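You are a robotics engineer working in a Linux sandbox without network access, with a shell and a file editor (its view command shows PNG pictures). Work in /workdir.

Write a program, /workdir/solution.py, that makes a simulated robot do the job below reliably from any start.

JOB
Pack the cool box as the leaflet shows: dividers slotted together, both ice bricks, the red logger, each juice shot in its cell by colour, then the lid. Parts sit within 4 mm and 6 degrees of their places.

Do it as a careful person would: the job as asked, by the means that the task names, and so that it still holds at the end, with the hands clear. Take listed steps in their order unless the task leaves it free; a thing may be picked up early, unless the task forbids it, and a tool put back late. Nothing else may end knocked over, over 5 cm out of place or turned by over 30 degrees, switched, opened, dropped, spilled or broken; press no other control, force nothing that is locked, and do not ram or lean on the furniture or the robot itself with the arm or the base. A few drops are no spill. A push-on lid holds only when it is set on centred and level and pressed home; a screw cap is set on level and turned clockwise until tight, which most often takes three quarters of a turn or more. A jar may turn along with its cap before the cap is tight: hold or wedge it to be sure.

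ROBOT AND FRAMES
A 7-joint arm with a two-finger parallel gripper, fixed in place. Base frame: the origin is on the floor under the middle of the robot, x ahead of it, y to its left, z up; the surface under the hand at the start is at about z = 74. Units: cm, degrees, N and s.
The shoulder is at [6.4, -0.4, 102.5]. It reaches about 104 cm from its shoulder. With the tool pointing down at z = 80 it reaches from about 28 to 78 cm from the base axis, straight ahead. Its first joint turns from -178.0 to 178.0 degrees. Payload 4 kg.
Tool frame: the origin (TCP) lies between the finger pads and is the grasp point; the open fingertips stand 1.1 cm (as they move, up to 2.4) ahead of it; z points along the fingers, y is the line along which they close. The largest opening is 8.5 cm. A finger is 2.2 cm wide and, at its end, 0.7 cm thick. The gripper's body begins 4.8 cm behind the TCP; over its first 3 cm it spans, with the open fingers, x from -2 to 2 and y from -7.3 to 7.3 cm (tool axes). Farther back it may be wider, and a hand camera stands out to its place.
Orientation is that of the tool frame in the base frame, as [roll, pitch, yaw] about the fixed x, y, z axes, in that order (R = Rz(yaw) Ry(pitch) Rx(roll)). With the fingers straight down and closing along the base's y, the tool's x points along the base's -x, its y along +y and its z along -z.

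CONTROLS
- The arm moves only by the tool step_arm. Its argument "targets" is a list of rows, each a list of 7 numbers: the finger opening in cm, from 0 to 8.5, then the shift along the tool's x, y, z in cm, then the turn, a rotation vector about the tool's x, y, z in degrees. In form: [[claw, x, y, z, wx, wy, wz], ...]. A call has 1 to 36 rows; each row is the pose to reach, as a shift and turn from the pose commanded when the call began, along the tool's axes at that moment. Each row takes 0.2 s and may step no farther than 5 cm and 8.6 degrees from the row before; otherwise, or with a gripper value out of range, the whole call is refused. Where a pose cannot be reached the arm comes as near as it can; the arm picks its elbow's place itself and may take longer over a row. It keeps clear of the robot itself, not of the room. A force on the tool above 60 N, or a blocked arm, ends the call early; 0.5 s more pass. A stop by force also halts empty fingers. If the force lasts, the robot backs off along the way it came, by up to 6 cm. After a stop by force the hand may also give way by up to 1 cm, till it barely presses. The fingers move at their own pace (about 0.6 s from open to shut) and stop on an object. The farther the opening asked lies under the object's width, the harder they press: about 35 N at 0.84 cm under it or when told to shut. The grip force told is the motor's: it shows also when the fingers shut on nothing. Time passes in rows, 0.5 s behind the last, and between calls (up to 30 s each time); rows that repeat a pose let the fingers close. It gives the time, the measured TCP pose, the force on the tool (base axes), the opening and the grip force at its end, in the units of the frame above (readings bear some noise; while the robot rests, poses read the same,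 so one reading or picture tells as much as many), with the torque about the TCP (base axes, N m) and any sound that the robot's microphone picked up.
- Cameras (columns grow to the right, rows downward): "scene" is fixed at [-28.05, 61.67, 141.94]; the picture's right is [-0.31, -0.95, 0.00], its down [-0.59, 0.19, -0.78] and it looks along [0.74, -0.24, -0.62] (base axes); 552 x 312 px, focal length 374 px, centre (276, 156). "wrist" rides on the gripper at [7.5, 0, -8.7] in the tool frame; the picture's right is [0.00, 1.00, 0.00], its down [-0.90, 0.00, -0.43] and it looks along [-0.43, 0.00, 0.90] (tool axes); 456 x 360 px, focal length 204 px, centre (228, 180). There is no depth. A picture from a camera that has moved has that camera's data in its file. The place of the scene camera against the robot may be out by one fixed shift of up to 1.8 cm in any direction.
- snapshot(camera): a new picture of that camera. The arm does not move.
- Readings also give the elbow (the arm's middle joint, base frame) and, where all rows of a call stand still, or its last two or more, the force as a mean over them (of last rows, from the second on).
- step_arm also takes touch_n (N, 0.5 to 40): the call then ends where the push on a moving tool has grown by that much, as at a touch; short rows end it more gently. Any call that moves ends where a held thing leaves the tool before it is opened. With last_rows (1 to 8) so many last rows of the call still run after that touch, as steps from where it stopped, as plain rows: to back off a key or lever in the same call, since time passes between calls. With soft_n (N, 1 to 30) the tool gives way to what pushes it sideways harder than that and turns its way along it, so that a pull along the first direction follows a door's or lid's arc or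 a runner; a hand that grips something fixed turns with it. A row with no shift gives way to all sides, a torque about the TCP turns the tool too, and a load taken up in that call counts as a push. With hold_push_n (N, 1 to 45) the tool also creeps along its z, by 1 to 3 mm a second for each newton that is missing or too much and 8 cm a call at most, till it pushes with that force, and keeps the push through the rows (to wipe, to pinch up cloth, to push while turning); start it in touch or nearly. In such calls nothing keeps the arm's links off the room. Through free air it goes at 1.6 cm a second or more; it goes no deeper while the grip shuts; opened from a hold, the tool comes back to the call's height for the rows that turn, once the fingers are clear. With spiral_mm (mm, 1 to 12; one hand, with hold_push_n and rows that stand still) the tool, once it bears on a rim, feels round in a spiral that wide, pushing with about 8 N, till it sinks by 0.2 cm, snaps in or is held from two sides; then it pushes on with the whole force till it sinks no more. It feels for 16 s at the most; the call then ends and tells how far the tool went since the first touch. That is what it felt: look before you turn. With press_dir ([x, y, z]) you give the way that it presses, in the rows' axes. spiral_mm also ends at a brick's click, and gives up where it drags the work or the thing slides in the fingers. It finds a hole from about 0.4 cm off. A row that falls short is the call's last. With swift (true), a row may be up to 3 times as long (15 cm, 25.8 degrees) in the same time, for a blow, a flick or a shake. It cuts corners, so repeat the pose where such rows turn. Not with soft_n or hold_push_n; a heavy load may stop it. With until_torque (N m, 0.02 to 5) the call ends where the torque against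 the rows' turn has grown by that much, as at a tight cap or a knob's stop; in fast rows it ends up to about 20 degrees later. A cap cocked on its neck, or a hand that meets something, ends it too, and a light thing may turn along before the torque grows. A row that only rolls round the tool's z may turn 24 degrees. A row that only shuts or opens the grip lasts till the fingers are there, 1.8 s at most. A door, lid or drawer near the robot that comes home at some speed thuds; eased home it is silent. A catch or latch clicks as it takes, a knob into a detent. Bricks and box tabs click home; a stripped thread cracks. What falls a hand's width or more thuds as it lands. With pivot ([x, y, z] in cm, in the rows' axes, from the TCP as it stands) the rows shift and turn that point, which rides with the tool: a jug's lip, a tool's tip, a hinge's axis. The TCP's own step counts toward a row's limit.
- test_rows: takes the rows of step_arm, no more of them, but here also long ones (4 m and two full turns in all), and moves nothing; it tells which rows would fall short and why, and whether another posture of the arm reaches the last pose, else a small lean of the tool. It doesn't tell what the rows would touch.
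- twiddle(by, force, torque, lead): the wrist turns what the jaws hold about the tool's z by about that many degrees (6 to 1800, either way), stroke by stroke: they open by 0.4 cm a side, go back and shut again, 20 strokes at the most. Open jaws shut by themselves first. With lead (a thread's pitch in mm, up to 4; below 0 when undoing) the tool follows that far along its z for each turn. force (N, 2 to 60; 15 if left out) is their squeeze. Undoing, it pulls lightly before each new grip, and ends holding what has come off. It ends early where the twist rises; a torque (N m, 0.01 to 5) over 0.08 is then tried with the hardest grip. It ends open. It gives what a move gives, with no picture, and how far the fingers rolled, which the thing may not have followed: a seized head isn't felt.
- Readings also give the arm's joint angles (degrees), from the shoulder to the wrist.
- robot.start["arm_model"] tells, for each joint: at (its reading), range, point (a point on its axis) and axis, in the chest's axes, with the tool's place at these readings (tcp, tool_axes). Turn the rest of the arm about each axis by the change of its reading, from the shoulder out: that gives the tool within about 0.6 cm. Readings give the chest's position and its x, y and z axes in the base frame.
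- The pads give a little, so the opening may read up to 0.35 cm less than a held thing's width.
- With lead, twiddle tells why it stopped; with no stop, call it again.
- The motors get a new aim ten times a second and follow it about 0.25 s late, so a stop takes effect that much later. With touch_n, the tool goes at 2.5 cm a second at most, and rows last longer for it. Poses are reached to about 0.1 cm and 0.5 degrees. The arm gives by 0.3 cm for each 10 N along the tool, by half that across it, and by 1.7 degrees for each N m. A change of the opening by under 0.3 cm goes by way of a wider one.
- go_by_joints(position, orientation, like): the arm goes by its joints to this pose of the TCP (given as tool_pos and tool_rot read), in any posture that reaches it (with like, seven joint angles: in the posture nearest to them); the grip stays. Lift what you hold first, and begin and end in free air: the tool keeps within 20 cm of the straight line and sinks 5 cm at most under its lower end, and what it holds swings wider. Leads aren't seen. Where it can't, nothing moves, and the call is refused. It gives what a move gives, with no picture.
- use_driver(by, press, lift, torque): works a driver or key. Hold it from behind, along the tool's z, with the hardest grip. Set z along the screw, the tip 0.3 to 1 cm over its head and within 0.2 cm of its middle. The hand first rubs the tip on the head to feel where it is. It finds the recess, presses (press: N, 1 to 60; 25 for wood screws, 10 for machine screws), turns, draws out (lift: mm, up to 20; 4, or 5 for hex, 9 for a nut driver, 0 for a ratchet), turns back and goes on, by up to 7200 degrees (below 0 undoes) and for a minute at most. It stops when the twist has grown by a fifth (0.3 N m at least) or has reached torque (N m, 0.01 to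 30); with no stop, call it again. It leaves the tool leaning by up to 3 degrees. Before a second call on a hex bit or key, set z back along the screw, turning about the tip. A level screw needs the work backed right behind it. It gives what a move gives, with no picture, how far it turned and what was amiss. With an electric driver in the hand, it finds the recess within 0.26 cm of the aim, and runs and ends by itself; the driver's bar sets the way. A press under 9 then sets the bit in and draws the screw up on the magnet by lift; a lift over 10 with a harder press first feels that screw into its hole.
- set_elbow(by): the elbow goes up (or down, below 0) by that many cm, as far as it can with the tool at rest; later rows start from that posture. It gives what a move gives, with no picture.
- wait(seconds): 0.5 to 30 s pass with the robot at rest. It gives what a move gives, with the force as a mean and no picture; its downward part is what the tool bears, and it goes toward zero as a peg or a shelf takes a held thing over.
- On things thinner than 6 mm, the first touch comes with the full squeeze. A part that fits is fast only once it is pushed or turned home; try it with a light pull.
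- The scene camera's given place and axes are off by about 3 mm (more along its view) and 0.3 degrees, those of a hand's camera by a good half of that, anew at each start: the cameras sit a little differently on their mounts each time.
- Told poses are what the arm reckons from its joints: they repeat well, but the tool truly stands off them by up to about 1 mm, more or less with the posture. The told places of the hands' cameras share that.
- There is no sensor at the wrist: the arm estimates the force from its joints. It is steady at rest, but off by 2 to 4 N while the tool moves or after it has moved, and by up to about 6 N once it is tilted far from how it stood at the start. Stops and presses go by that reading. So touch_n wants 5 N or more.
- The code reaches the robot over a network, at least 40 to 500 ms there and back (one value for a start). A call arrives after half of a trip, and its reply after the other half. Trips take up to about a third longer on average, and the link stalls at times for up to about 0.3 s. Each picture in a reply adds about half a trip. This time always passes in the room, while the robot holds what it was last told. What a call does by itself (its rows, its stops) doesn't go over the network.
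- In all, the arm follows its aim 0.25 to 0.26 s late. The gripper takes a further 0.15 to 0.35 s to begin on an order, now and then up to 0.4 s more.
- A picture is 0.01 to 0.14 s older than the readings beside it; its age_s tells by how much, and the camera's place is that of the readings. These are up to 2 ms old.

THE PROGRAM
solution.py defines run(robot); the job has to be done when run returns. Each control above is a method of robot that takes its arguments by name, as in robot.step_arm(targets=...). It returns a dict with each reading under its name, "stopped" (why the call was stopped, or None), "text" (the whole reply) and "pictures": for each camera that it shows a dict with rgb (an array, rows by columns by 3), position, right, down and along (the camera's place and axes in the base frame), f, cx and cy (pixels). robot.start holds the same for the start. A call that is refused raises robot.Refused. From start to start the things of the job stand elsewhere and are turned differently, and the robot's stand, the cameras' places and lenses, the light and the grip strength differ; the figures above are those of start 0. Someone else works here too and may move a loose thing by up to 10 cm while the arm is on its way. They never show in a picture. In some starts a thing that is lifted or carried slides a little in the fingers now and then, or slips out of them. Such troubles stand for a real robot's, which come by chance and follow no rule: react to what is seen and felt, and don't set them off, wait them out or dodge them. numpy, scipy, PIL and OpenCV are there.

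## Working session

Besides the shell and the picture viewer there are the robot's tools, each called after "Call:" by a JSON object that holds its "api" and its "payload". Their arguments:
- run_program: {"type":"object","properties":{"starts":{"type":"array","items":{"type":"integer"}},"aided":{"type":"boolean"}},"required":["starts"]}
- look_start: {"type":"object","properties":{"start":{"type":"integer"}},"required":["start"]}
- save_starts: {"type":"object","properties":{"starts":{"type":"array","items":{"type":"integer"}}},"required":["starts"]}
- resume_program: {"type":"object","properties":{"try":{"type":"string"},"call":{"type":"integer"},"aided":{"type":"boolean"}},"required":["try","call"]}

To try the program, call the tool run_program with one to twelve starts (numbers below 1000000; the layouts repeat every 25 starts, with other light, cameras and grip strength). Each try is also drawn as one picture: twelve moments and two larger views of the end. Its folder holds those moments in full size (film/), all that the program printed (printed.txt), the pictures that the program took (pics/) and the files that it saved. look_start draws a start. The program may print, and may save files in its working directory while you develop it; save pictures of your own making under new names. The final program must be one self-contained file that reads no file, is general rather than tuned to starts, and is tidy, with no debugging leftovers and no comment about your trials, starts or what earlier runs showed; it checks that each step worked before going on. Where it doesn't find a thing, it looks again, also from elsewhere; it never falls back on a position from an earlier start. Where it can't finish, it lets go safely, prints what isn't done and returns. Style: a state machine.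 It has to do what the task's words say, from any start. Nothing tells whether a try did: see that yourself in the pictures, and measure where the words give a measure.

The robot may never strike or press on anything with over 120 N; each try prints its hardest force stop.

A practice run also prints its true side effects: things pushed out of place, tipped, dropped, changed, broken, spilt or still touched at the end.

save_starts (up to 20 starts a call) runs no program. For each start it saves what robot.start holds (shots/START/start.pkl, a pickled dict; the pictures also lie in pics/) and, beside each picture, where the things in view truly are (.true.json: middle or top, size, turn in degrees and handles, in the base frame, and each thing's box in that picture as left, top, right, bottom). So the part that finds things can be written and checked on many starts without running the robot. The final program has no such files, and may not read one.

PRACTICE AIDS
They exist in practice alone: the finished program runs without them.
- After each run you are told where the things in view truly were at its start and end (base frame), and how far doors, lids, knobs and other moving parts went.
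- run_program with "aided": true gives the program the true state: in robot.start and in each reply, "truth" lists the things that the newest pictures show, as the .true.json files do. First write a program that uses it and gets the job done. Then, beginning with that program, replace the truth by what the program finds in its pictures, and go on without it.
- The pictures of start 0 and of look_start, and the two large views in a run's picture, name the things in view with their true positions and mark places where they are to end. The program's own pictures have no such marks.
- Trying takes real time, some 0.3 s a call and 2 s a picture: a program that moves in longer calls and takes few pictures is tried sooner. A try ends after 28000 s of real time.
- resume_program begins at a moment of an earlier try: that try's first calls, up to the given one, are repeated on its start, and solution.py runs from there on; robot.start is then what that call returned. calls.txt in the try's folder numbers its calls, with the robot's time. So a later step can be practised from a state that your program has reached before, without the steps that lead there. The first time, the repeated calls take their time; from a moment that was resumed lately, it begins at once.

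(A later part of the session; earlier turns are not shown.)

```bash
cd /workdir; dev/smoke.sh; cp solution.py dev/clean_v2.py; rm -rf dev/src_v4; cp -r src dev/src_v4; wc -l solution.py; cat src/a_geom.py src/b_arm.py src/c_parts.py
```

```text
16 steps
1607 solution.py
"""Packs the cool box as the leaflet shows: dividers, ice bricks, logger, juice shots and lid.

All is found with the wrist camera, by fitting the things' outlines to its pictures. After a SURVEY, each part goes
through CHOOSE, LOCATE, AIM, PICK, CARRY, ALIGN, INSERT, RELEASE and CHECK, and the lid through PRESS as well. The
other states deal with what is out of reach, catches, sits badly, or has slipped and fallen over.

Units are cm, degrees and N; poses are 4 x 4 matrices.
"""
import enum
import functools
import itertools
import math
from dataclasses import dataclass, replace

import cv2
import numpy as np
from scipy.spatial.transform import Rotation

# ------------------------------------------------------------------ geometry

UP = np.array([0.0, 0.0, 1.0])


def shift(x=0.0, y=0.0, z=0.0):
    pose = np.eye(4)
    pose[:3, 3] = x, y, z
    return pose


def turn(x=0.0, y=0.0, z=0.0):
    """The pose that turns by a rotation vector."""
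    pose = np.eye(4)
    pose[:3, :3] = cv2.Rodrigues(np.radians([x, y, z], dtype=float))[0]
    return pose


def upright(x, y, z, yaw=0.0):
    return shift(x, y, z) @ turn(z=yaw)


def inverse(pose):
    return np.linalg.inv(pose)


def apply(pose, points):
    return np.asarray(points, float) @ pose[:3, :3].T + pose[:3, 3]


def turn_about(point, vector):
    return shift(*point) @ turn(*vector) @ shift(*-np.asarray(point))


def rotation_vector(pose):
    return Rotation.from_matrix(pose[:3, :3]).as_rotvec(degrees=True)


def wrap(angle, period=360.0):
    return (angle + period / 2) % period - period / 2


def heading(vector):
    return math.degrees(math.atan2(vector[1], vector[0]))


def yaw_of(pose):
    return heading(pose[:2, 0])


def gap(a, b):
    """The distance and the angle between two poses."""
    return np.linalg.norm(a[:3, 3] - b[:3, 3]), np.linalg.norm(rotation_vector(inverse(a) @ b))


def blend(a, b, part):
    step = inverse(a) @ b
    return a @ shift(*step[:3, 3] * part) @ turn(*rotation_vector(step) * part)


def unit(vectors):
    return vectors / (np.linalg.norm(vectors, axis=-1, keepdims=True) + 1e-12)


DOWN = turn(x=180.0)


def tool_down(position, yaw, tilt=0.0):
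    """A tool pose with the fingers down, the camera toward yaw, and the fingers tilted toward the camera's side."""
    return upright(*position, yaw) @ DOWN @ turn(y=tilt)


# ------------------------------------------------------------------ the arm

UPPER_ARM, FOREARM, WRIST_LENGTH = 42.08, 31.43, 30.95
REACH = 72.6
OPEN = 8.5


def tip_ahead(opening):
    """How far the fingertips stand ahead of the TCP."""
    return math.sqrt(5.715 ** 2 - (opening / 2 - 0.49) ** 2) - 3.25


def pads(opening):
    """The point between the pads about which a held thing turns, in the tool frame."""
    return np.array([0.0, 0.0, tip_ahead(opening) - 0.7])


def swing_and_yaw(pose):
    """Splits a tool's orientation into a level rotation vector after a turn about the vertical."""
    axis = np.cross(-UP, pose[:3, 2])
    swing = unit(axis) * math.degrees(math.atan2(np.linalg.norm(axis), -pose[2, 2]))
    return swing, yaw_of(turn(*-swing) @ pose)


class Arm:
    """Moves the tool along paths of absolute poses and keeps the latest readings."""

    def __init__(self, robot):
        self.robot = robot
        model = robot.start["arm_model"]
        chest = np.array(robot.start["chest position"])
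        self.shoulder = chest + [*model["point"][0][:2], model["point"][1][2]]
        self.read(robot.start)
        self.aim = self.pose.copy()
        self.opening = min(OPEN, self.width)

    def read(self, reply):
        self.pose = shift(*reply["tool_pos"])
        self.pose[:3, :3] = Rotation.from_euler("xyz", reply["tool_rot"], degrees=True).as_matrix()
        self.width, self.squeeze = reply["grip_width"], reply["finger_force"]
        self.force = np.array(reply["force"])
        self.joints = np.array(reply["joint angles"])
        self.stopped = reply["stopped"]

    def wrist(self, pose):
        """The wrist's centre, seen from the shoulder."""
        return pose[:3, 3] - WRIST_LENGTH * pose[:3, 2] - self.shoulder

    def stretch(self, pose):
        return np.linalg.norm(self.wrist(pose))

    def roll(self, pose):
        """About where the last joint stands in this pose."""
        return wrap(swing_and_yaw(pose)[1] - heading(self.wrist(pose)))

    def posture(self, pose):
        """The joint angles that give this pose with the elbow up."""
        wrist = self.wrist(pose)
        elbow = math.acos(np.clip((wrist @ wrist - UPPER_ARM ** 2 - FOREARM ** 2) / (2 * UPPER_ARM * FOREARM), -1, 1))
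        shoulder = (math.atan2(np.linalg.norm(wrist[:2]), wrist[2])
                    - math.atan2(FOREARM * math.sin(elbow), UPPER_ARM + FOREARM * math.cos(elbow)))
        forearm = turn(z=heading(wrist)) @ turn(y=math.degrees(shoulder + elbow))
        hand = (inverse(forearm) @ pose @ turn(z=180.0))[:3, :3]
        return np.array([heading(wrist), math.degrees(shoulder), 0.0, math.degrees(elbow), -heading(hand[:, 2]),
                         math.degrees(math.acos(np.clip(hand[2, 2], -1, 1))), -heading([-hand[2, 0], hand[2, 1]])])

    def lean(self, pose, pivot=None, reach=REACH):
        """The pose, leant about the pivot as little as brings it within reach."""
        pivot = pose[:3, 3] if pivot is None else pivot
        for _ in range(8):
            wrist = self.wrist(pose)
            excess = np.linalg.norm(wrist) - reach
            if excess < 0.005:
                break
            axis = np.cross(unit(wrist), wrist + self.shoulder - pivot)
            axis[2] = 0.0
            pose = turn_about(pivot, unit(axis) * min(10.0, math.degrees(excess / np.linalg.norm(axis)))) @ pose
        return pose

    def line(self, start, end, step=4.0, angle=7.5):
        """Poses from start to end that ease in and out, skirt the robot, and keep the last joint from its stop."""
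        (swing0, yaw0), (swing1, yaw1) = swing_and_yaw(start), swing_and_yaw(end)
        sweep = wrap(heading(self.wrist(end)) - heading(self.wrist(start))) + self.roll(end) - self.roll(start)
        if abs(wrap(yaw1 - yaw0)) < 30.0:
            sweep = wrap(yaw1 - yaw0)
        spin = math.hypot(sweep, np.linalg.norm(swing1 - swing0))
        count = max(1, math.ceil(max(gap(start, end)[0] / step, spin / angle)))
        speeds = np.r_[0.5, np.ones(count - 1), 0.5]
        berth = min(42.0, *(np.linalg.norm((pose[:3, 3] - self.shoulder)[:2]) - 1.0 for pose in (start, end)))
        poses = []
        for part in np.cumsum(speeds) / speeds.sum():
            position = start[:3, 3] + part * (end[:3, 3] - start[:3, 3])
            outward = (position - self.shoulder) * [1.0, 1.0, 0.0]
            position += unit(outward) * max(0.0, berth - np.linalg.norm(outward))
            swing = swing0 + part * (swing1 - swing0)
            poses.append(shift(*position) @ turn(*swing) @ turn(z=yaw0 + part * sweep) @ DOWN)
        return poses

    def follow(self, poses, opening=None, **options):
        """Sends the poses as rows. Returns whether the arm went all the way."""
        self.opening = float(np.clip(self.opening if opening is None else opening, 0.0, OPEN))
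        queue = []
        for a, b in zip([self.aim, *poses], poses):
            distance, angle = gap(a, b)
            count = math.ceil(max(distance / 4.8, angle / 8.3, 1.0))
            queue += [blend(a, b, k / count) for k in range(1, count + 1)]
        while queue:
            path = [self.aim]
            while queue and len(path) <= 36 and gap(self.aim, queue[0])[1] < 150.0:
                path.append(queue.pop(0))
            steps = [inverse(self.aim) @ pose for pose in path[1:]]
            rows = [[self.opening, *step[:3, 3].tolist(), *rotation_vector(step).tolist()] for step in steps]
            self.read(self.robot.step_arm(targets=rows, **options))
            if self.stopped:
                self.aim = self.nearest(path) if "row's line" in self.stopped else self.pose.copy()
                return False
            distance, angle = gap(path[-1], self.pose)
            if max(distance, angle / 3.0) > 1.0 + 0.15 * np.linalg.norm(self.force):
                self.aim = self.pose.copy()
                return False
            # The rows count from the commanded pose, which is never told: long free moves keep its reckoning true.
            self.aim = blend(path[-1], self.pose, 0.25 if not options and gap(path[0], path[-1])[0] > 5.0 else 0.0)
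        return True

    def nearest(self, path):
        """The pose on the path that is nearest to the tool."""
        poses = [blend(a, b, part) for a, b in zip(path, path[1:]) for part in np.linspace(0, 1, 6)]
        return min(poses, key=lambda pose: np.dot(gap(pose, self.pose), [1.0, 0.1]))

    def way(self, start, end, step=4.0):
        return [self.lean(pose) for pose in self.line(start, end, step)]

    def move(self, pose, opening=None, step=4.0, **options):
        return self.follow(self.way(self.aim, pose, step), opening, **options)

    def cramped(self):
        return self.joints[1] < -10.0 or abs(self.joints[2]) > 55.0 or abs(self.joints[4]) > 80.0 or self.joints[5] < 5.0

    def unwind(self, pose):
        """Goes to a pose in free air by the joints, ending with the elbow up."""
        angles = Rotation.from_matrix(pose[:3, :3]).as_euler("xyz", degrees=True)
        try:
            self.read(self.robot.go_by_joints(position=pose[:3, 3].tolist(), orientation=angles.tolist(),
                                              like=self.posture(pose).tolist()))
        except self.robot.Refused:
            return False
        arrived = not self.stopped and gap(pose, self.pose)[0] < 0.5
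        self.aim = pose.copy() if arrived else self.pose.copy()
        return arrived

    def grip(self, opening):
        return self.follow([self.aim], opening)

    def press(self, force):
        """From a touch, pushes straight down with about this force for a moment. Returns the pose under that load."""
        start = self.aim
        for depth in np.arange(0.4, 3.0, 0.4):
            if not self.follow([shift(z=-depth) @ start] * 3) or self.force[2] > force:
                break
        loaded = self.pose
        self.follow([start])
        return loaded


# ------------------------------------------------------------------ the hand's shape

CAMERA_AT = np.array([7.5, 0.0, -8.65])
CAMERA_TILT = 25.5

# Edges of one open finger and of the palm as the camera sees them (tool frame), the dark side on the right.
HAND_EDGES = np.array([
    [0.748, -4.200, 1.055, -0.392, -4.197, 1.053], [-0.861, -4.168, 0.643, -0.861, -4.158, -2.342],
    [1.097, -4.862, 0.883, 1.086, -4.250, 0.877], [0.980, -5.376, -2.134, 0.863, -5.434, 0.010],
    [2.255, -2.796, -5.006, 2.489, -1.844, -6.140], [1.800, -6.718, -4.582, 1.472, -6.987, -3.756],
    [1.718, -5.751, -4.026, 1.642, -5.261, -3.765], [2.318, -1.082, -5.502, 2.278, -0.514, -5.496],
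    [2.285, -1.809, -6.043, 2.222, -1.409, -5.699], [2.428, -3.027, -6.333, 2.246, -3.690, -5.600],
    [2.194, -0.335, -5.518, 2.196, -0.017, -5.599]]).reshape(-1, 2, 3)


def prism(half_width, corners):
    """The corners of a solid that has this (y, z) section."""
    return np.array([(x, y, z) for x in (-half_width, half_width) for y, z in corners])


def hand_solids(opening):
    """The hand as convex solids in the tool frame."""
    y, z = opening / 2, tip_ahead(opening)
    swing = math.acos((y + 0.74) / 5.715) - 0.62
    knuckle = 3.06 + 3.18 * math.cos(swing - 0.13), -8.35 + 3.18 * math.sin(swing - 0.13)
    finger = [prism(1.1, [(y, z), (y + 0.75, z), (y + 0.95, z - 2.0), (y + 0.95, z - 3.75), (y, z - 3.75)]),
              prism(1.35, [(y + 0.1, z - 3.75), (y + 0.9, z - 2.6), (y + 1.5, z - 3.7), (y + 2.9, z - 4.6),
                           (y + 3.1, z - 5.2), (y + 2.6, z - 5.7), (y + 0.2, z - 4.9)]),
              prism(1.95, [(y + 0.2, z - 4.1), (y + 0.8, z - 3.8), (y + 1.4, z - 4.4), (2.2, -7.8), (0.7, -7.4)]),
              prism(1.35, [(y + 3.1, z - 5.0), (y + 2.0, z - 5.2), (knuckle[0] + 0.55, knuckle[1]),
                           (knuckle[0], knuckle[1] - 0.6), (3.0, -8.9), (3.0, -7.6)])]
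    palm = prism(3.1, [(1.3, -6.1), (-1.3, -6.1), (3.9, -7.4), (-3.9, -7.4), (4.2, -14.0), (-4.2, -14.0)])
    return finger + [solid * [1, -1, 1] for solid in finger] + [palm]


@functools.lru_cache(maxsize=None)
def hand_points(opening):
    """Points all over the edges of the hand, its mount and its camera."""
    mount = prism(5.2, [(-3.0, -8.0), (3.0, -8.0), (-3.0, -15.0), (3.0, -15.0)])
    camera = prism(1.6, [(-4.6, 0.6), (4.6, 0.6), (-4.6, -2.6), (4.6, -2.6)]) + CAMERA_AT
    edges = [edge for solid in [*hand_solids(opening), mount, camera] for edge in itertools.combinations(solid, 2)]
    points = np.concatenate([np.linspace(a, b, 2 + int(np.linalg.norm(a - b) / 0.7)) for a, b in edges])
    outer = np.lexsort([-np.linalg.norm(points[:, :2], axis=1)])
    return points[outer][np.unique(np.round(points[outer] / 0.7), axis=0, return_index=True)[1]]


# ------------------------------------------------------------------ the things

TABLE = 74.0
FLOOR, RIM = 1.6, 11.4               # heights of the box over the table
RIBS = 2.2                           # and of the rack in which the dividers stand
INNER = 10.085, 6.985                # half the length and width of the box's inside
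WALLS = np.array([10.9, 7.8, 0.0])   # how far the middles of its walls are from its own
MIDDLE, PITCH = 1.3, 4.35            # where the middle of the dividers is along the box, and how far apart they are


@dataclass(frozen=True)
class Colour:
    """A colour by its ranges of hue and saturation, and the mix of r, g and b in which it stands out."""
    name: str
    hue: tuple
    saturation: tuple
    mix: tuple


WHITE = Colour("white", (-360, 360), (-1.0, 0.14), (-0.5, 0.0, 1.5))
CARD = Colour("brown", (15, 45), (0.30, 0.68), (1.5, 0.2, -1.9))
PALE_CARD = replace(CARD, saturation=(0.18, 0.68))
BLUE = Colour("blue", (192, 230), (0.35, 2.0), (-1.0, 0.0, 1.2))
RED = Colour("red", (-15, 14), (0.45, 2.0), (1.4, -1.3, 0.0))
ORANGE = Colour("orange", (20, 46), (0.62, 2.0), (1.1, 0.0, -1.0))
GREEN = Colour("green", (85, 145), (0.32, 2.0), (-1.0, 2.2, -1.0))
PURPLE = Colour("purple", (275, 330), (0.28, 2.0), (1.3, -2.4, 1.3))


@dataclass(frozen=True)
class Slab:
    """A block with rounded edges, or a cylinder. With sign -1 it stands for a hollow."""
    half_length: float
    half_width: float
    radius: float = 0.0
    top: float = 0.0
    depth: float = 0.0
    x: float = 0.0
    y: float = 0.0
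    sign: float = 1.0

    def distance(self, x, y):
        """The signed distance of points from the outline."""
        dx, dy = np.abs(x - self.x) - self.half_length + self.radius, np.abs(y - self.y) - self.half_width + self.radius
        return np.hypot(np.maximum(dx, 0), np.maximum(dy, 0)) + np.minimum(np.maximum(dx, dy), 0) - self.radius

    def corners(self):
        bevel = min(self.radius, self.depth / 2) if self.radius < self.half_length else 0.0
        arc = np.linspace(0, math.pi / 2, 4 + int(3 * self.radius) if self.radius else 1)
        points = [(self.x + sx * (self.half_length - self.radius + r * math.cos(a)),
                   self.y + sy * (self.half_width - self.radius + r * math.sin(a)), z)
                  for b in np.linspace(0, math.pi / 2, 4) for r in [self.radius - bevel * (1 - math.cos(b))]
                  for z in (self.top - bevel * (1 - math.sin(b)), self.top - self.depth + bevel * (1 - math.sin(b)))
                  for sx in (-1, 1) for sy in (-1, 1) for a in arc]
        return np.unique(np.round(points, 4), axis=0)


def cylinder(radius, top=0.0, depth=0.0):
    return Slab(radius, radius, radius, top, depth)


@dataclass(frozen=True)
class Cone:
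    """An outline that widens downward from one circle to another."""
    top_radius: float
    radius: float
    depth: float
    sign: float = 1.0

    def corners(self):
        return np.concatenate([cylinder(self.top_radius).corners, cylinder(self.radius, -self.depth).corners])


@dataclass(frozen=True, eq=False)
class Kind:
    """A kind of thing. Its frame lies in the middle of its top, with x along its length."""
    name: str
    colour: Colour
    size: tuple
    foot: tuple        # how far over the table it stands, and by how much that varies
    faces: tuple       # its level upper faces, by which it is searched for
    contours: tuple    # the slabs whose outlines show sharply
    solids: tuple      # its bulk
    held: tuple = ()   # further outlines that show when it is in the fingers
    gaps: tuple = ()   # points without its colour, which tell its top from its bottom when it lies
    double: "Kind" = None   # a kind that can be mistaken for it

    @property
    def height(self):
        return self.size[2]

    @property
    def round(self):
        return self.size[0] == self.size[1]

    @property
    def card(self):
        return self.colour is CARD

    def corners(self):
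        return np.concatenate([slab.corners for slab in self.solids])

    def packed(self):
        """The kind as which it is searched for in the box, where a divider's thin edge pales against the floor."""
        return replace(self, colour=PALE_CARD, double=None) if self.card else self

    def lying(self):
        """The kind as which it is searched for when it has fallen over."""
        length, width, height = self.size
        face = Slab(length / 2, height / 2, 0.2)
        return Kind(self.name, self.colour, (length, height, 0.2 * width), (1.5, 1.2), (face,), (face,), (face,))

    @property
    def laid(self):
        """Its pose in the frame that it has when it lies: in its middle, with y toward its top and z up."""
        return shift(y=self.height / 2) @ turn(x=-90.0)


def divider(name, length, tabs, slots, double=None):
    tops = tuple(Slab(half, 0.15, x=x) for x, half in tabs)
    beyond = tuple(Slab(1.0, 0.15, x=side * (length / 2 + 1.3), sign=-1) for side in (-1, 1))
    sheet = Slab(length / 2, 0.15, depth=6.2)
    return Kind(name, CARD, size=(length, 0.3, 6.2), foot=(0.8, 0.03),
                faces=tops + beyond, contours=tops, solids=(sheet,), held=(sheet,), gaps=slots, double=double)


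def lattice(xs, y, zs):
    return tuple((x, y, z) for x in xs for z in zs)


def juice_shot(colour):
    return Kind(f"{colour.name} juice shot", colour, size=(3.8, 3.8, 8.5), foot=(0.2, 0.1),
                faces=(cylinder(1.35),), contours=(Cone(1.33, 1.89, 3.4),),
                solids=(cylinder(1.36, 0.0, 2.0), cylinder(1.9, -2.0, 6.5)),
                gaps=lattice((-1.7, 1.7), 0.0, (-0.4, -1.0)))


OPENING = Slab(*INNER, sign=-1)
BRICK_BODY, BRICK_CAP = Slab(8.39, 1.0, 0.58, -1.5, 7.3), cylinder(0.85, 0.0, 1.5)
LOGGER_BODY = Slab(1.67, 0.78, 0.34, depth=8.2)

BOX = Kind("cool box", WHITE, size=(23.4, 17.2, RIM), foot=(0.0, 0.0),
           faces=(Slab(11.45, 8.4, 0.3), OPENING), contours=(OPENING,),
           solids=(*(Slab(0.8, 8.6, depth=RIM, x=x) for x in (-10.9, 10.9)),
                   *(Slab(11.7, 0.8, depth=RIM, y=y) for y in (-7.8, 7.8)),
                   Slab(0.3, 7.0, top=7.5 - RIM, depth=7.5, x=-7.8)))
LID = Kind("lid", WHITE, size=(23.4, 17.2, 4.3), foot=(0.0, 0.05),
           faces=(Slab(11.55, 8.45, 0.3, -2.0),), contours=(Slab(11.67, 8.56, 0.45, -2.0, 0.6),),
           solids=(Slab(11.7, 8.6, 0.3, -2.0, 1.5), Slab(4.5, 1.2, depth=2.0)))
SHORT_CARD = divider("short divider", 8.5, ((0.0, 4.25),), lattice((0.0,), 0.0, (-4.0, -5.0, -5.8)))
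LONG_CARD = divider("long divider", 17.4, ((-6.815, 1.885), (-2.175, 1.6), (2.175, 1.6), (6.815, 1.885)),
                    lattice((-PITCH, 0.0, PITCH), 0.0, (-0.4, -1.2, -2.2)), SHORT_CARD)
BRICK = Kind("ice brick", BLUE, size=(16.8, 2.0, 8.8), foot=(0.4, 0.15),
             faces=(Slab(8.25, 0.95, 0.5, -1.8),), contours=(BRICK_BODY,), solids=(BRICK_BODY, BRICK_CAP))
LOGGER = Kind("logger", RED, size=(3.4, 1.6, 8.2), foot=(0.3, 0.4),
              faces=(Slab(1.65, 0.75, 0.25),), contours=(LOGGER_BODY,), solids=(LOGGER_BODY,),
              gaps=lattice((-0.8, 0.8), -0.8, (-1.2, -2.2)))
SHOTS = {colour: juice_shot(colour) for colour in (ORANGE, GREEN, PURPLE)}


@dataclass(eq=False)
class Thing:
    kind: Kind
    pose: np.ndarray
    score: float = 0.0

    @property
    def place(self):
        return self.pose[:3, 3]

    @property
    def middle(self):
        return apply(self.pose, [0.0, 0.0, -self.kind.height / 2])

    @property
    def lies(self):
        return self.pose[2, 2] < 0.7

    @property
    def propped(self):
        """Whether it lies with one edge on the table and the other well up."""
        return abs(self.pose[2, 2]) > 0.31 and self.middle[2] < TABLE + RIBS

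    def distance(self, points):
        """The signed distance of points from the thing."""
        x, y, z = np.moveaxis(apply(inverse(self.pose), points), -1, 0)
        distances = []
        for slab in self.kind.solids:
            level, above = slab.distance(x, y), z - slab.top
            outside = np.hypot(np.maximum(level, 0), np.maximum(above, 0))
            distances.append(outside + np.minimum(np.maximum(level, above), 0))
        return np.min(distances, axis=0)

    def overlaps(self, other):
        """Whether the two would stand in each other."""
        def intrudes(a, b):
            length, width, _ = a.kind.size
            x, y, _ = apply(inverse(b.pose) @ a.pose, np.linspace([-1, 0, 0], [1, 0, 0], 15) * (length - width) / 2).T
            footprint = Slab(b.kind.size[0] / 2, b.kind.size[1] / 2, b.kind.size[0] / 2 * b.kind.round)
            return footprint.distance(x, y).min() < max(0.6, width / 2 - 1.3)
        return intrudes(self, other) or intrudes(other, self)


def by_score(thing):
    return thing.score
```

```bash
cd /workdir; cat src/d_view.py src/e_fit.py
```

```text
# ------------------------------------------------------------------ pictures

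def blur(image, sigma):
    return cv2.GaussianBlur(image, (0, 0), sigma)


def between(values, limits, softness):
    return np.clip(0.5 + np.minimum(values - limits[0], limits[1] - values) / softness, 0.0, 1.0)


def sample(image, pixels, method=cv2.INTER_LINEAR):
    flat = pixels.reshape(len(pixels), -1, 2).astype(np.float32)
    return cv2.remap(image, flat, None, method).reshape(pixels.shape[:-1] + image.shape[2:])


class Lens:
    """What has been learnt about the wrist camera."""

    def __init__(self):
        self.error = np.eye(4)                # how it truly sits
        self.white = np.ones(3, np.float32)   # the colour in which it shows white
        self.rim = OPENING                    # where it shows the inner edge of the box's rim in this light

    def balance(self, views):
        pixels = np.concatenate([blur(view.rgb, 1.5)[::3, ::3].reshape(-1, 3) for view in views])
        pixels = pixels[pixels.max(axis=1) < 250]
        brightest = pixels[pixels.min(axis=1) >= np.percentile(pixels.min(axis=1), 97)].mean(axis=0)
        self.white = brightest / brightest.mean()


class View:
    """A picture of the wrist camera, with the tool's pose and opening at that time."""

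    def __init__(self, lens, picture, tool, opening):
        self.lens, self.tool, self.opening = lens, tool, min(opening, OPEN)
        self.rgb = picture["rgb"].astype(np.float32)
        axes = np.array([picture["right"], picture["down"], picture["along"]]).T
        self.told = shift(*picture["position"])
        self.told[:3, :3] = Rotation.from_matrix(axes).as_matrix()
        focal = picture["f"]
        self.matrix = np.array([[focal, 0, picture["cx"] - 0.5], [0, focal, picture["cy"] - 0.5], [0, 0, 1]])
        self.clear = np.zeros(self.rgb.shape[:2], np.float32)
        self.clear[2:-2, 2:-2] = 1.0
        for solid in hand_solids(self.opening):
            self.hide(apply(tool, solid))

    @property
    def pose(self):
        return self.told @ self.lens.error

    def project(self, points, pose=None):
        seen = apply(inverse(self.pose if pose is None else pose), points) @ self.matrix.T
        return seen[..., :2] / np.maximum(seen[..., 2:], 0.5)

    def hide(self, corners, margin=2):
        """Marks what lies behind a convex solid as unseen."""
        hull = cv2.convexHull(np.round(self.project(corners)).astype(np.int32))
        cv2.fillConvexPoly(self.clear, hull, 0.0)
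        cv2.polylines(self.clear, [hull], True, 0.0, 2 * margin)

    def sees(self, points):
        return sample(self.clear, self.project(points)) > 0.99

    def balanced(self):
        image = self.rgb / self.lens.white
        return image / max(60.0, np.percentile(image[::4, ::4].max(axis=2), 97))

    def channel(self, colour):
        """The picture in which things of this colour are brightest."""
        return self.balanced() @ np.float32(colour.mix)

    def likeness(self, colour):
        """From 0 to 1, how well each pixel has this colour."""
        hue, saturation, value = cv2.split(cv2.cvtColor(blur(self.balanced(), 0.7), cv2.COLOR_RGB2HSV))
        middle = sum(colour.hue) / 2
        bright = between(value, (0.65, 9), 0.3) if colour is WHITE else between(value, (0.12, 9), 0.1)
        return between(middle + wrap(hue - middle), colour.hue, 8) * between(saturation, colour.saturation, 0.1) * bright

    def on_plane(self, image, corner, cell, count):
        """The image laid on a level square grid that starts at the corner."""
        back = inverse(self.pose)
        mapping = self.matrix @ np.c_[back[:3, :2] * cell, apply(back, corner)]
        flat = cv2.warpPerspective(image, mapping, (count, count), flags=cv2.INTER_LINEAR | cv2.WARP_INVERSE_MAP)
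        steps = np.arange(count, dtype=np.float32)
        return flat * (mapping[2, 0] * steps + mapping[2, 1] * steps[:, None] + mapping[2, 2] > 1.0)


# ------------------------------------------------------------------ searching

def evidence(views, colour, corner, cell, count):
    """Two maps of a level plane: where the views agree on outlines of this colour, and on the colour itself."""
    slope_x, slope_y, tint, seen = np.zeros((4, count, count), np.float32)
    for view in views:
        clear = view.on_plane(cv2.erode(view.clear, np.ones((3, 3))), corner, cell, count) > 0.99
        flat = blur(view.on_plane(view.channel(colour), corner, cell, count), 0.7)
        down, across = np.gradient(flat)
        weight = clear / (np.hypot(down, across) + 0.02)
        slope_x += across * weight
        slope_y += down * weight
        tint += view.on_plane(view.likeness(colour), corner, cell, count) * clear
        seen += clear
    share = 1 / np.maximum(seen, 1.0 if len(views) == 1 else 1.5)
    outline = -np.gradient(slope_x * share, axis=1) - np.gradient(slope_y * share, axis=0)
    return outline, tint * share


def search(views, kind, centre, span, cell, yaws=(0.0, 180.0), rise=0.0, most=1, avoid=()):
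    """The best matches of a kind's upper faces within a square, best first. rise: how far over its usual height it is."""
    top = TABLE + kind.foot[0] + kind.height + rise
    size = math.hypot(*kind.size[:2]) / 2
    margin = int(max(abs(face.x) + math.hypot(face.half_length, face.half_width) for face in kind.faces) / cell) + 3
    half = int(span / cell) + margin
    corner = np.array([centre[0] - half * cell, centre[1] - half * cell, top + kind.faces[0].top])
    outline, tint = evidence(views, kind.colour, corner, cell, 2 * half + 1)
    rows, columns = np.nonzero(blur(tint, 1.0) > 0.2)
    if not len(rows):
        return []
    first = np.maximum([rows.min() - margin, columns.min() - margin], 0)
    window = slice(first[0], rows.max() + margin + 1), slice(first[1], columns.max() + margin + 1)
    step = min(6.0, math.degrees(1.5 * cell / size))
    x, y = np.meshgrid(*[np.arange(-margin, margin + 1) * cell] * 2)
    best, best_yaw = np.zeros((2, *outline[window].shape), np.float32)
    for yaw in [0.0] if kind.round else np.arange(*yaws, step):
        c, s = math.cos(math.radians(yaw)), math.sin(math.radians(yaw))
        along, across = c * x + s * y, c * y - s * x
        shape = sum(face.sign * np.clip(0.5 - face.distance(along, across) / cell, 0, 1) for face in kind.faces)
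        area = np.maximum(shape, 0)
        girth = np.hypot(*np.gradient(area)).sum()
        edges = cv2.filter2D(outline[window], -1, shape / girth, borderType=cv2.BORDER_CONSTANT)
        filled = cv2.filter2D(tint[window], -1, area / area.sum(), borderType=cv2.BORDER_CONSTANT)
        score = edges * np.minimum(1.0, filled / 0.7)
        best_yaw[score > best] = yaw
        best = np.maximum(best, score)
    rows, columns = np.nonzero((best > 0.05) & (best == cv2.dilate(best, np.ones((5, 5)))))
    doubles = search(views, kind.double, centre, span, cell, yaws, rise, most=5) if kind.double else []
    found = []
    for k in np.argsort(-best[rows, columns])[:400]:
        place = corner[:2] + cell * (first[::-1] + [columns[k], rows[k]])
        thing = Thing(kind, upright(*place, top, best_yaw[rows[k], columns[k]]), float(best[rows[k], columns[k]]))
        rivals = [*found, *avoid, *(double for double in doubles if double.score > thing.score + 0.05)]
        if np.abs(place - centre[:2]).max() <= span and not any(map(thing.overlaps, rivals)):
            found.append(thing)
        if len(found) == most:
            break
    return found


# ------------------------------------------------------------------ fitting outlines

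def small_move(numbers):
    return shift(*numbers[:3]) @ turn(*numbers[3:6])


def solve(residuals, start, spreads, noise, scale):
    """Robust least squares; each number is drawn toward zero according to its spread."""
    numbers, spreads = np.array(start, float), np.array(spreads, float)
    for _ in range(4):
        errors = residuals(numbers)
        slopes = np.array([residuals(numbers + 1e-4 * step) - errors for step in np.eye(len(numbers))]).T / 1e-4
        weights = 1 / (1 + (errors / scale) ** 2) / noise ** 2
        numbers -= np.linalg.solve(slopes.T @ (slopes * weights[:, None]) + np.diag(spreads ** -2),
                                   slopes.T @ (errors * weights) + numbers / spreads ** 2)
    return numbers


def contour_points(view, slab, pose):
    """Points along a slab's outline in its own frame, and the normals in the picture toward its brighter side."""
    pixels = view.project(apply(pose, slab.corners))
    order = cv2.convexHull(pixels.astype(np.float32), returnPoints=False).ravel()
    points, normals = [], []
    for a, b in zip(order, np.roll(order, -1)):
        run = pixels[b] - pixels[a]
        count = int(min(np.linalg.norm(run) / 3.0 + 0.7, 120))
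        parts = (np.arange(count)[:, None] + 0.5) / max(count, 1)
        points.append(slab.corners[a] + parts * (slab.corners[b] - slab.corners[a]))
        normals.append(np.tile(unit(run[::-1] * [-1, 1]) * slab.sign, (count, 1)))
    return np.concatenate(points), np.concatenate(normals)


def find_edges(image, pixels, normals, reach, least=0.04):
    """Where, along each normal, the image rises most steeply, and whether it clearly does."""
    steps = np.arange(-reach - 1.0, reach + 1.01, 0.25)
    aside = normals[:, None, None, ::-1] * [-1, 1] * np.array([-1.0, 0.0, 1.0])[:, None]
    spots = pixels[:, None, None] + normals[:, None, None] * steps[:, None, None] + aside
    profile = sample(image, spots, cv2.INTER_CUBIC).mean(axis=2)
    rise, steps = profile[:, 6:] - profile[:, :-6], steps[3:-3]
    peak = np.zeros(rise.shape, bool)
    peak[:, 1:-1] = (rise[:, 1:-1] >= rise[:, :-2]) & (rise[:, 1:-1] > rise[:, 2:]) & (rise[:, 1:-1] > least)
    k = np.clip(np.argmax(peak * rise * (1 - 0.4 * (steps / (reach + 1)) ** 2), axis=1), 1, len(steps) - 2)
    before, at, after = (rise[np.arange(len(k)), k + d] for d in (-1, 0, 1))
    offset = steps[k] + np.clip(0.125 * (before - after) / (before - 2 * at + after - 1e-9), -0.25, 0.25)
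    return pixels + normals * offset[:, None], peak.any(axis=1)


class Matches:
    """Points of a model with the edges that a picture shows near them."""

    def __init__(self, view, image, points, normals, pose, reach, masked=True):
        pixels = view.project(apply(pose, points))
        edges, good = find_edges(image, pixels, normals, reach)
        clear = view.sees(apply(pose, points)) if masked else np.ones(len(points), bool)
        good &= clear & (sample(view.clear, edges) > 0.99 if masked else True)
        self.view, self.sought = view, int(clear.sum())
        self.points, self.normals, self.edges = points[good], normals[good], edges[good]

    def errors(self, pose, camera=None):
        return ((self.view.project(apply(pose, self.points), camera) - self.edges) * self.normals).sum(axis=1)


def match_contours(view, image, contours, pose, reach):
    points, normals = map(np.concatenate, zip(*(contour_points(view, slab, pose) for slab in contours)))
    return Matches(view, image, points, normals, pose, reach)


def fit(views, thing, spreads, frame=None, reaches=(4.0, 2.5, 1.5, 1.5), contours=None):
    """The thing, moved till its outlines lie on the edges in the pictures; its score is the share that do.

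    spreads: how far it may shift along, and turn about, the axes of the frame (its own if none is given).
    """
    frame = thing.pose if frame is None else frame
    within = inverse(frame) @ thing.pose
    images = [blur(view.channel(thing.kind.colour), 0.6) for view in views]
    numbers = np.zeros(6)

    def placed(numbers):
        return frame @ small_move(numbers) @ within

    def errors(numbers):
        return np.concatenate([match.errors(placed(numbers)) for match in matches])

    for reach in reaches:
        matches = [match_contours(view, image, contours or thing.kind.contours, placed(numbers), reach)
                   for view, image in zip(views, images)]
        count = sum(len(match.points) for match in matches)
        numbers = solve(errors, numbers, np.maximum(spreads, 1e-4), 0.25 * math.sqrt(1 + count / 20), max(0.4, reach / 3))
    share = (np.abs(errors(numbers)) < 0.8).sum() / max(12, sum(match.sought for match in matches))
    return Thing(thing.kind, placed(numbers), share)


def fit_box(views, box):
    return fit(views, box, [0.5, 0.5, 0, 0, 0, 2.0], reaches=(7.0, 4.0, 2.5, 1.5, 1.5), contours=[views[0].lens.rim])


def calibrate(lens, views, box=None):
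    """Finds how the camera truly sits from where it shows the open fingers and the box, and how high it shows the rim."""
    edges = np.concatenate([HAND_EDGES, (HAND_EDGES * [1, -1, 1])[:, ::-1]])
    points = np.linspace(edges[:, 0], edges[:, 1], 7, axis=1).reshape(-1, 3)
    runs = np.repeat(edges[:, 1] - edges[:, 0], 7, axis=0)
    dark = [np.minimum(blur(view.rgb.max(axis=2), 0.6), 255) / 255 for view in views]
    white = [blur(view.channel(WHITE), 0.6) for view in views]
    numbers = np.r_[lens.error[:3, 3], rotation_vector(lens.error), 0, 0, 0, 0]

    def placed(numbers):
        return box.pose @ upright(*numbers[6:])

    def errors(numbers):
        error = small_move(numbers)
        return np.concatenate([match.errors(match.view.tool, match.view.told @ error) for match in fingers]
                              + [match.errors(placed(numbers), match.view.told @ error) for match in rims])

    for reach in (3.0, 2.0, 1.5, 1.5) if box else (14.0, 8.0, 4.0, 3.0, 2.0):
        fingers, rims = [], []
        for view, image in zip(views, dark):
            run = view.project(apply(view.tool, points + 0.01 * runs)) - view.project(apply(view.tool, points))
            match = Matches(view, image, points, unit(run[:, ::-1] * [1, -1]), view.tool, reach, masked=False)
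            inside = sample(image, match.edges - 2.5 * match.normals) < 0.35 if len(match.edges) else []
            match.points, match.normals, match.edges = match.points[inside], match.normals[inside], match.edges[inside]
            fingers.append(match)
        if box:
            rims = [match_contours(view, image, BOX.contours, placed(numbers), reach)
                    for view, image in zip(views, white)]
        numbers = solve(errors, numbers, [0.1, 0.1, 0.2, 0.2, 0.2, 0.2, 1.0, 1.0, 0.5, 3.0], 2.0, max(0.3, reach / 4))
        lens.error = small_move(numbers)
    lens.rim = Slab(*INNER, top=numbers[8], sign=-1)


def find_askew(views, kind, centre, rises, avoid):
    """A thing near a place that stands, else one that leans or lies, or None. rises: the heights at which to seek it."""
    def guesses(shape):
        return [thing.pose for rise in rises for thing in search(views, shape, centre, 11.0, 0.2, rise=rise, avoid=avoid)]

    def fitted(pose, tilt=20.0):
        return fit(views, Thing(kind, pose), [1.0, 1.0, 1.0, tilt, tilt, 0.0 if kind.round else 20.0],
                   pose @ shift(z=-kind.height / 2), (10.0, 7.0, 5.0, 3.5, 2.5, 1.5, 1.5), kind.solids)

    def filled(thing):
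        points = apply(thing.pose, [kind.gaps])
        return sum(sample(blur(view.channel(kind.colour), 0.6), view.project(points)).mean() for view in views)

    def rank(thing):
        return thing.score + 0.1 * (thing.pose[2, 2] > 0.9999) - thing.lies

    standing = [fitted(pose, tilt) for pose in guesses(kind) for tilt in (0.0, 20.0)]
    lying = [min((fitted(pose @ turn(z=yaw) @ kind.laid) for yaw in (0.0, 180.0)), key=filled)
             for pose in (guesses(kind.lying) if kind.gaps else [])]
    things = [thing for thing in standing if not thing.lies] + [thing for thing in lying if thing.pose[2, 1] < -0.7]
    return max((thing for thing in things if thing.score > (0.34 if kind.round else 0.58)), key=rank, default=None)
```

```bash
cd /workdir; cat src/f_plan.py
```

```text
# ------------------------------------------------------------------ the packing list

@dataclass(frozen=True, eq=False)
class Step:
    """One part of the job: how the thing is held, and the way into its place. Places are in the box's frame."""
    kind: Kind
    place: np.ndarray
    width: float       # of the thing between the fingers
    opening: float     # with which the fingers come down on it
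    loose: float       # and with which they let go
    grasps: list       # (cost, pose of the tool in the thing's frame)
    route: tuple       # (x, y, z) of the thing from its place, from over the rim down
    gate: float        # the height of the narrowest passage, about which the thing may lean
    nudges: tuple      # (x, y, yaw) by which it is tried again where it catches
    play: tuple        # how far it may shift and turn in the fingers
    doubt: float = 0.0            # a smaller slide in the fingers can't be told from the picture's own error
    seated: float = 1.0           # from this height over its place it settles by itself, or under a push
    limits: tuple = (0.35, 0.45)  # how far beside, and how far over, its place it may be seen


def grasps(width, depth, yaws, tilts, offsets=((0.0, 0.0),), best_tilt=0.0):
    return [(0.04 * abs(tilt - best_tilt) + 0.1 * math.hypot(x, y),
             shift(x, y, -depth) @ tool_down([0, 0, 0], yaw, tilt) @ shift(z=-tip_ahead(width)))
            for x, y in offsets for yaw in yaws for tilt in tilts]


def on_floor(kind, x, y, yaw=0.0):
    return upright(x, y, FLOOR + kind.height - RIM, yaw)


def around(x, y, yaw):
    """Small offsets to all sides, the least first."""
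    ring = [sign * offset for sign in (1, -1) for offset in np.diag([x, y, yaw]) if offset.any()]
    return ((0, 0, 0), (0, 0, 0), *ring, *(2 * offset for offset in ring))


OVER = RIM - FLOOR + 2.0   # a route begins this high over the thing's place


def long_divider_step():
    return Step(LONG_CARD, on_floor(LONG_CARD, MIDDLE, 0.0), width=0.3, opening=2.0, loose=1.2,
                grasps=grasps(0.3, 2.2, (0, 180), range(0, 26, 5), best_tilt=10),
                route=((-0.6, 0, OVER), (-0.6, 0, 8.6), (0.15, 0, 7.4), (0.1, 0, 4.8), (0.1, 0, 0)), gate=4.0,
                nudges=around(0, 0.12, 0.7), play=(0.2, 0.04, 0.7, 0.3, 0.0, 0.3))


def short_divider_step(x):
    """It first comes down astride the long divider, which centres it, and then slides along into the slot."""
    return Step(SHORT_CARD, on_floor(SHORT_CARD, MIDDLE + x, 0.0, 90.0), width=0.3, opening=2.0, loose=1.2,
                grasps=grasps(0.3, 1.8, (0, 180), range(0, 16, 5), ((2.2, 0), (-2.2, 0))),
                route=((-0.9, 0, OVER), (-0.9, 0, 7.0), (-0.9, 0, 5.0), (0, 0, 3.9), (0, 0, 0)), gate=5.9,
                nudges=around(0.2, 0.2, 0), play=(0.0, 0.03, 0.0, 0.2, 0.0, 0.2), seated=2.3)


def brick_step(side):
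    inward = -0.3 * side
    return Step(BRICK, on_floor(BRICK, MIDDLE, 5.88 * side), width=1.7, opening=3.4, loose=3.6,
                grasps=grasps(1.7, 1.2, (90, -90), range(-5, 21, 5), ((0, -0.35 * side),)),
                route=((0, inward, OVER), (0, inward, 8.0), (0, inward / 2, 6.5), (0, 0, 2.8), (0, 0, 0)), gate=5.0,
                nudges=around(0.25, 0.15, 1.0), play=(0.1, 0.04, 0.5, 0.4, 2.0, 3.0), limits=(0.3, 0.45))


def logger_step():
    return Step(LOGGER, on_floor(LOGGER, -9.1, 0.0, 90.0), width=3.4, opening=4.8, loose=4.2,
                grasps=grasps(3.4, 1.5, (90, -90), range(-10, 21, 5), ((0, -0.6),)),
                route=((0.5, 0, OVER), (0.5, 0, 8.0), (0, 0, 6.7), (0, 0, 0)), gate=5.9,
                nudges=around(0.15, 0.2, 0), play=(0.1, 0.04, 0.5, 0.4, 1.0, 0.4), doubt=0.65)


def shot_step(colour, x, y):
    across = [(cost + 0.5, pose) for cost, pose in grasps(2.72, 1.7, (0, 180), range(0, 26, 5), best_tilt=10)]
    along = grasps(2.72, 1.7, (90, -90), range(0, 26, 5), best_tilt=10) if abs(x) < PITCH else []
    return Step(SHOTS[colour], on_floor(SHOTS[colour], MIDDLE + x, y), width=2.72, opening=4.4, loose=3.4,
                grasps=across + along,
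                route=((-0.03 * x, 0, OVER), (-0.03 * x, 0, 9.0), (0, 0, 7.0), (0, 0, 0)), gate=6.2,
                nudges=around(0.15, 0.15, 0), play=(0.04, 0.03, 0.5, 0.3, 0.5, 0.0), doubt=0.65, limits=(0.34, 0.8))


def lid_step():
    along_handle = [(x, 0) for x in (0, 1.5, -1.5, 3, -3)]
    return Step(LID, shift(z=3.55), width=2.4, opening=4.4, loose=3.8,
                grasps=grasps(2.4, 1.5, (0, 180), range(0, 46, 5), along_handle, best_tilt=10),
                route=((0, 13.0, 3.5), (0, 0, 3.5), (0, 0, 1.6), (0, 0, 0)), gate=0.0,
                nudges=around(0.2, 0.2, 1.0), play=(0.3, 0.1, 0.3, 1.0, 3.0, 0.5), seated=0.8, limits=(0.35, 0.27))


def packing_list():
    """The steps in the leaflet's order. The logger's pocket lies at -x."""
    rows = {2.25: (PURPLE, ORANGE, ORANGE, PURPLE), -2.25: (ORANGE, GREEN, GREEN, ORANGE)}
    columns = -6.6, -PITCH / 2, PITCH / 2, 6.6
    return [long_divider_step(), *map(short_divider_step, (0.0, PITCH, -PITCH)),
            brick_step(1), brick_step(-1), logger_step(),
            *(shot_step(colour, x, y) for y, colours in rows.items() for x, colour in zip(columns, colours)),
            lid_step()]


# ------------------------------------------------------------------ choosing grasps

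def strain(arm, pose):
    """How badly a pose of the tool suits the arm."""
    twist, bend, roll = np.abs(arm.posture(pose)[4:])
    roll = max(roll, abs(arm.roll(pose)))
    return (max(0.0, arm.stretch(pose) - REACH + 0.3) + np.interp(roll, (0, 130, 160, 180), (0.0, 0.3, 5.0, 40.0))
            + max(0.0, 25.0 - bend) + 0.05 * max(0.0, twist - 90.0))


def crowding(pose, opening, things, room):
    """By how much the hand comes nearer to the things than it should."""
    points = apply(pose, hand_points(opening))
    near = [thing for thing in things if np.linalg.norm(thing.place - pose[:3, 3]) < 30.0]
    return max(0.0, room - min((thing.distance(points).min() for thing in near), default=room))


def choose_grasp(arm, step, thing, opening, box, others, failed=()):
    """The cost, the turn of the thing's frame and the grasp that suit the arm best at both ends and leave the hand room.

    failed: poses of the tool that came to nothing; the like of them is shunned.
    """
    place = box.pose @ step.place
    options = []
    for cost, grasp in step.grasps:
        cost += strain(arm, place @ grasp) + 0.3 * strain(arm, place @ shift(z=step.route[0][2]) @ grasp)
        cost += 20.0 * crowding(place @ grasp, step.loose, [box], 0.3)
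        for yaw in range(0, 360, 15 if thing.kind.round else 180):
            pick = thing.pose @ turn(z=yaw) @ grasp
            options.append((cost + strain(arm, pick) + 0.3 * strain(arm, shift(z=8.0) @ pick), yaw, grasp))
    best = (math.inf,)
    for cost, yaw, grasp in sorted(options, key=lambda option: option[0]):
        if cost >= best[0]:
            break
        pick = thing.pose @ turn(z=yaw) @ grasp
        cost += 10.0 * crowding(pick, opening, [box, *others], 0.6)
        cost += sum(3.0 * max(0.0, 1.0 - np.dot(gap(pick, pose), [0.3, 0.05])) for pose in failed)
        best = min(best, (cost, yaw, grasp), key=lambda option: option[0])
    return best


def choose_hook(arm, lid):
    """The tool's pose with the shut fingers behind the lid's handle, and the pull that draws the lid nearer."""
    outward = unit((lid.place - arm.shoulder) * [1.0, 1.0, 0.0])
    across = lid.pose[:3, 1] * np.sign(lid.pose[:3, 1] @ outward)
    tips = lid.place + 4.0 * across - 0.8 * UP
    return arm.lean(tool_down(tips, heading(across), 20.0) @ shift(z=-tip_ahead(0.0)), tips), -7.0 * outward


# ------------------------------------------------------------------ righting what has fallen over

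WIDE = 4.4    # the opening with which the fingers go round the edge of a divider that lies on the rim
LEVER = 6.0   # and with which they tip a propped divider level


def handiest(arm, frame, options, opening, others):
    """Of some grasps in a frame, the tool's pose that suits the arm best and leaves the hand room."""
    costs = [cost + strain(arm, frame @ grasp) + 10.0 * crowding(frame @ grasp, opening, others, 0.6)
             for cost, grasp in options]
    return frame @ options[np.argmin(costs)][1]


def choose_lever(arm, thing, others):
    """The tool's pose with one fingertip holding a propped divider level, and the shove that brings it onto the rack."""
    slope = thing.pose[:3, 2] * np.sign(thing.pose[2, 2])
    x, y, _ = thing.middle + slope * thing.kind.height / 2
    fingertip = upright(x, y, TABLE + RIBS + thing.kind.size[1], heading(slope)) @ shift(x=-1.1)
    frame = fingertip @ turn(y=-11.0) @ shift(x=-LEVER / 2)
    shove = fingertip[:3, 0] * (RIBS / slope[2] - 0.4) + 0.2 * UP
    return handiest(arm, frame, grasps(LEVER, 0.0, (90, -90), (0,)), LEVER, others), shove


def choose_hold(arm, thing, others, attempt):
    """The width that the fingers take of a fallen thing, and the tool's pose on it."""
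    kind = thing.kind
    frame = thing.pose @ inverse(kind.laid)
    if kind.card:
        # The fingers are held more level than the card, so that the lower one gets down beside its edge.
        slant = -math.asin(frame[2, 1]) * (0.5, 0.75, 0.25)[attempt // 3 % 3]
        width = kind.height * math.cos(slant) + kind.size[1] * abs(math.sin(slant))
        frame = frame @ turn(x=math.degrees(slant))
        along = (attempt % 3 - 1) * (kind.size[0] / 2 - 1.8)
        options = grasps(width, 0.55 + kind.height / 2 * abs(math.sin(slant)), (0, 180), (0,), ((along, 0.0),))
    else:
        # They come slanting from its top, so that they can turn it upright.
        width = kind.size[0]
        options = [(cost + 0.5 * (side < 0), grasp) for side in (1, -1) for cost, grasp
                   in grasps(width, 0.7, (90 * side,), range(0, -46 * side, -15 * side), ((0.0, -0.5),), -45 * side)]
    return width, handiest(arm, frame, options, width + 1.1, others)


def tipped(thing):
    """A thing on the box's rim as the fingers will get it: one that lies is tipped up over the rim's inner edge."""
    edge = [0.0, 0.15, -thing.kind.height / 2 - 0.8]
    return Thing(thing.kind, thing.pose @ turn_about(edge, [20.0 * thing.lies, 0.0, 0.0]))


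def choose_rest(arm, step, grasp, box, others):
    """Where on the box's rim to put a fallen thing: a divider flat with its top outward, anything else upright."""
    def cost(rest):
        return (3.0 * strain(arm, rest @ grasp) + 10.0 * crowding(rest @ grasp, 6.0, [box, *others], 0.6)
                + choose_grasp(arm, step, tipped(Thing(kind, rest)), WIDE, box, others)[0])

    kind = step.kind
    if kind.round:
        rests = [upright(x * (INNER[0] + 0.35), y * (INNER[1] + 0.35), kind.height, yaw)
                 for x in (-1, 1) for y in (-1, 1) for yaw in range(0, 360, 45)]
    else:
        ways = [shift(z=0.15) @ kind.laid] if kind.card else [upright(0.0, 0.0, kind.height, yaw) for yaw in (0.0, 180.0)]
        rests = [turn(z=90.0 * side) @ shift(y=WALLS[1 - side % 2]) @ way for side in range(4) for way in ways]
    return min((box.pose @ rest for rest in rests), key=cost)
```

```bash
cd /workdir; cmp solution.py dev/clean_v2.py && grep -n "import\|open(\|truth\|pickle" solution.py
```

```text
9:import enum
10:import functools
11:import itertools
12:import math
13:from dataclasses import dataclass, replace
15:import cv2
16:import numpy as np
17:from scipy.spatial.transform import Rotation
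```

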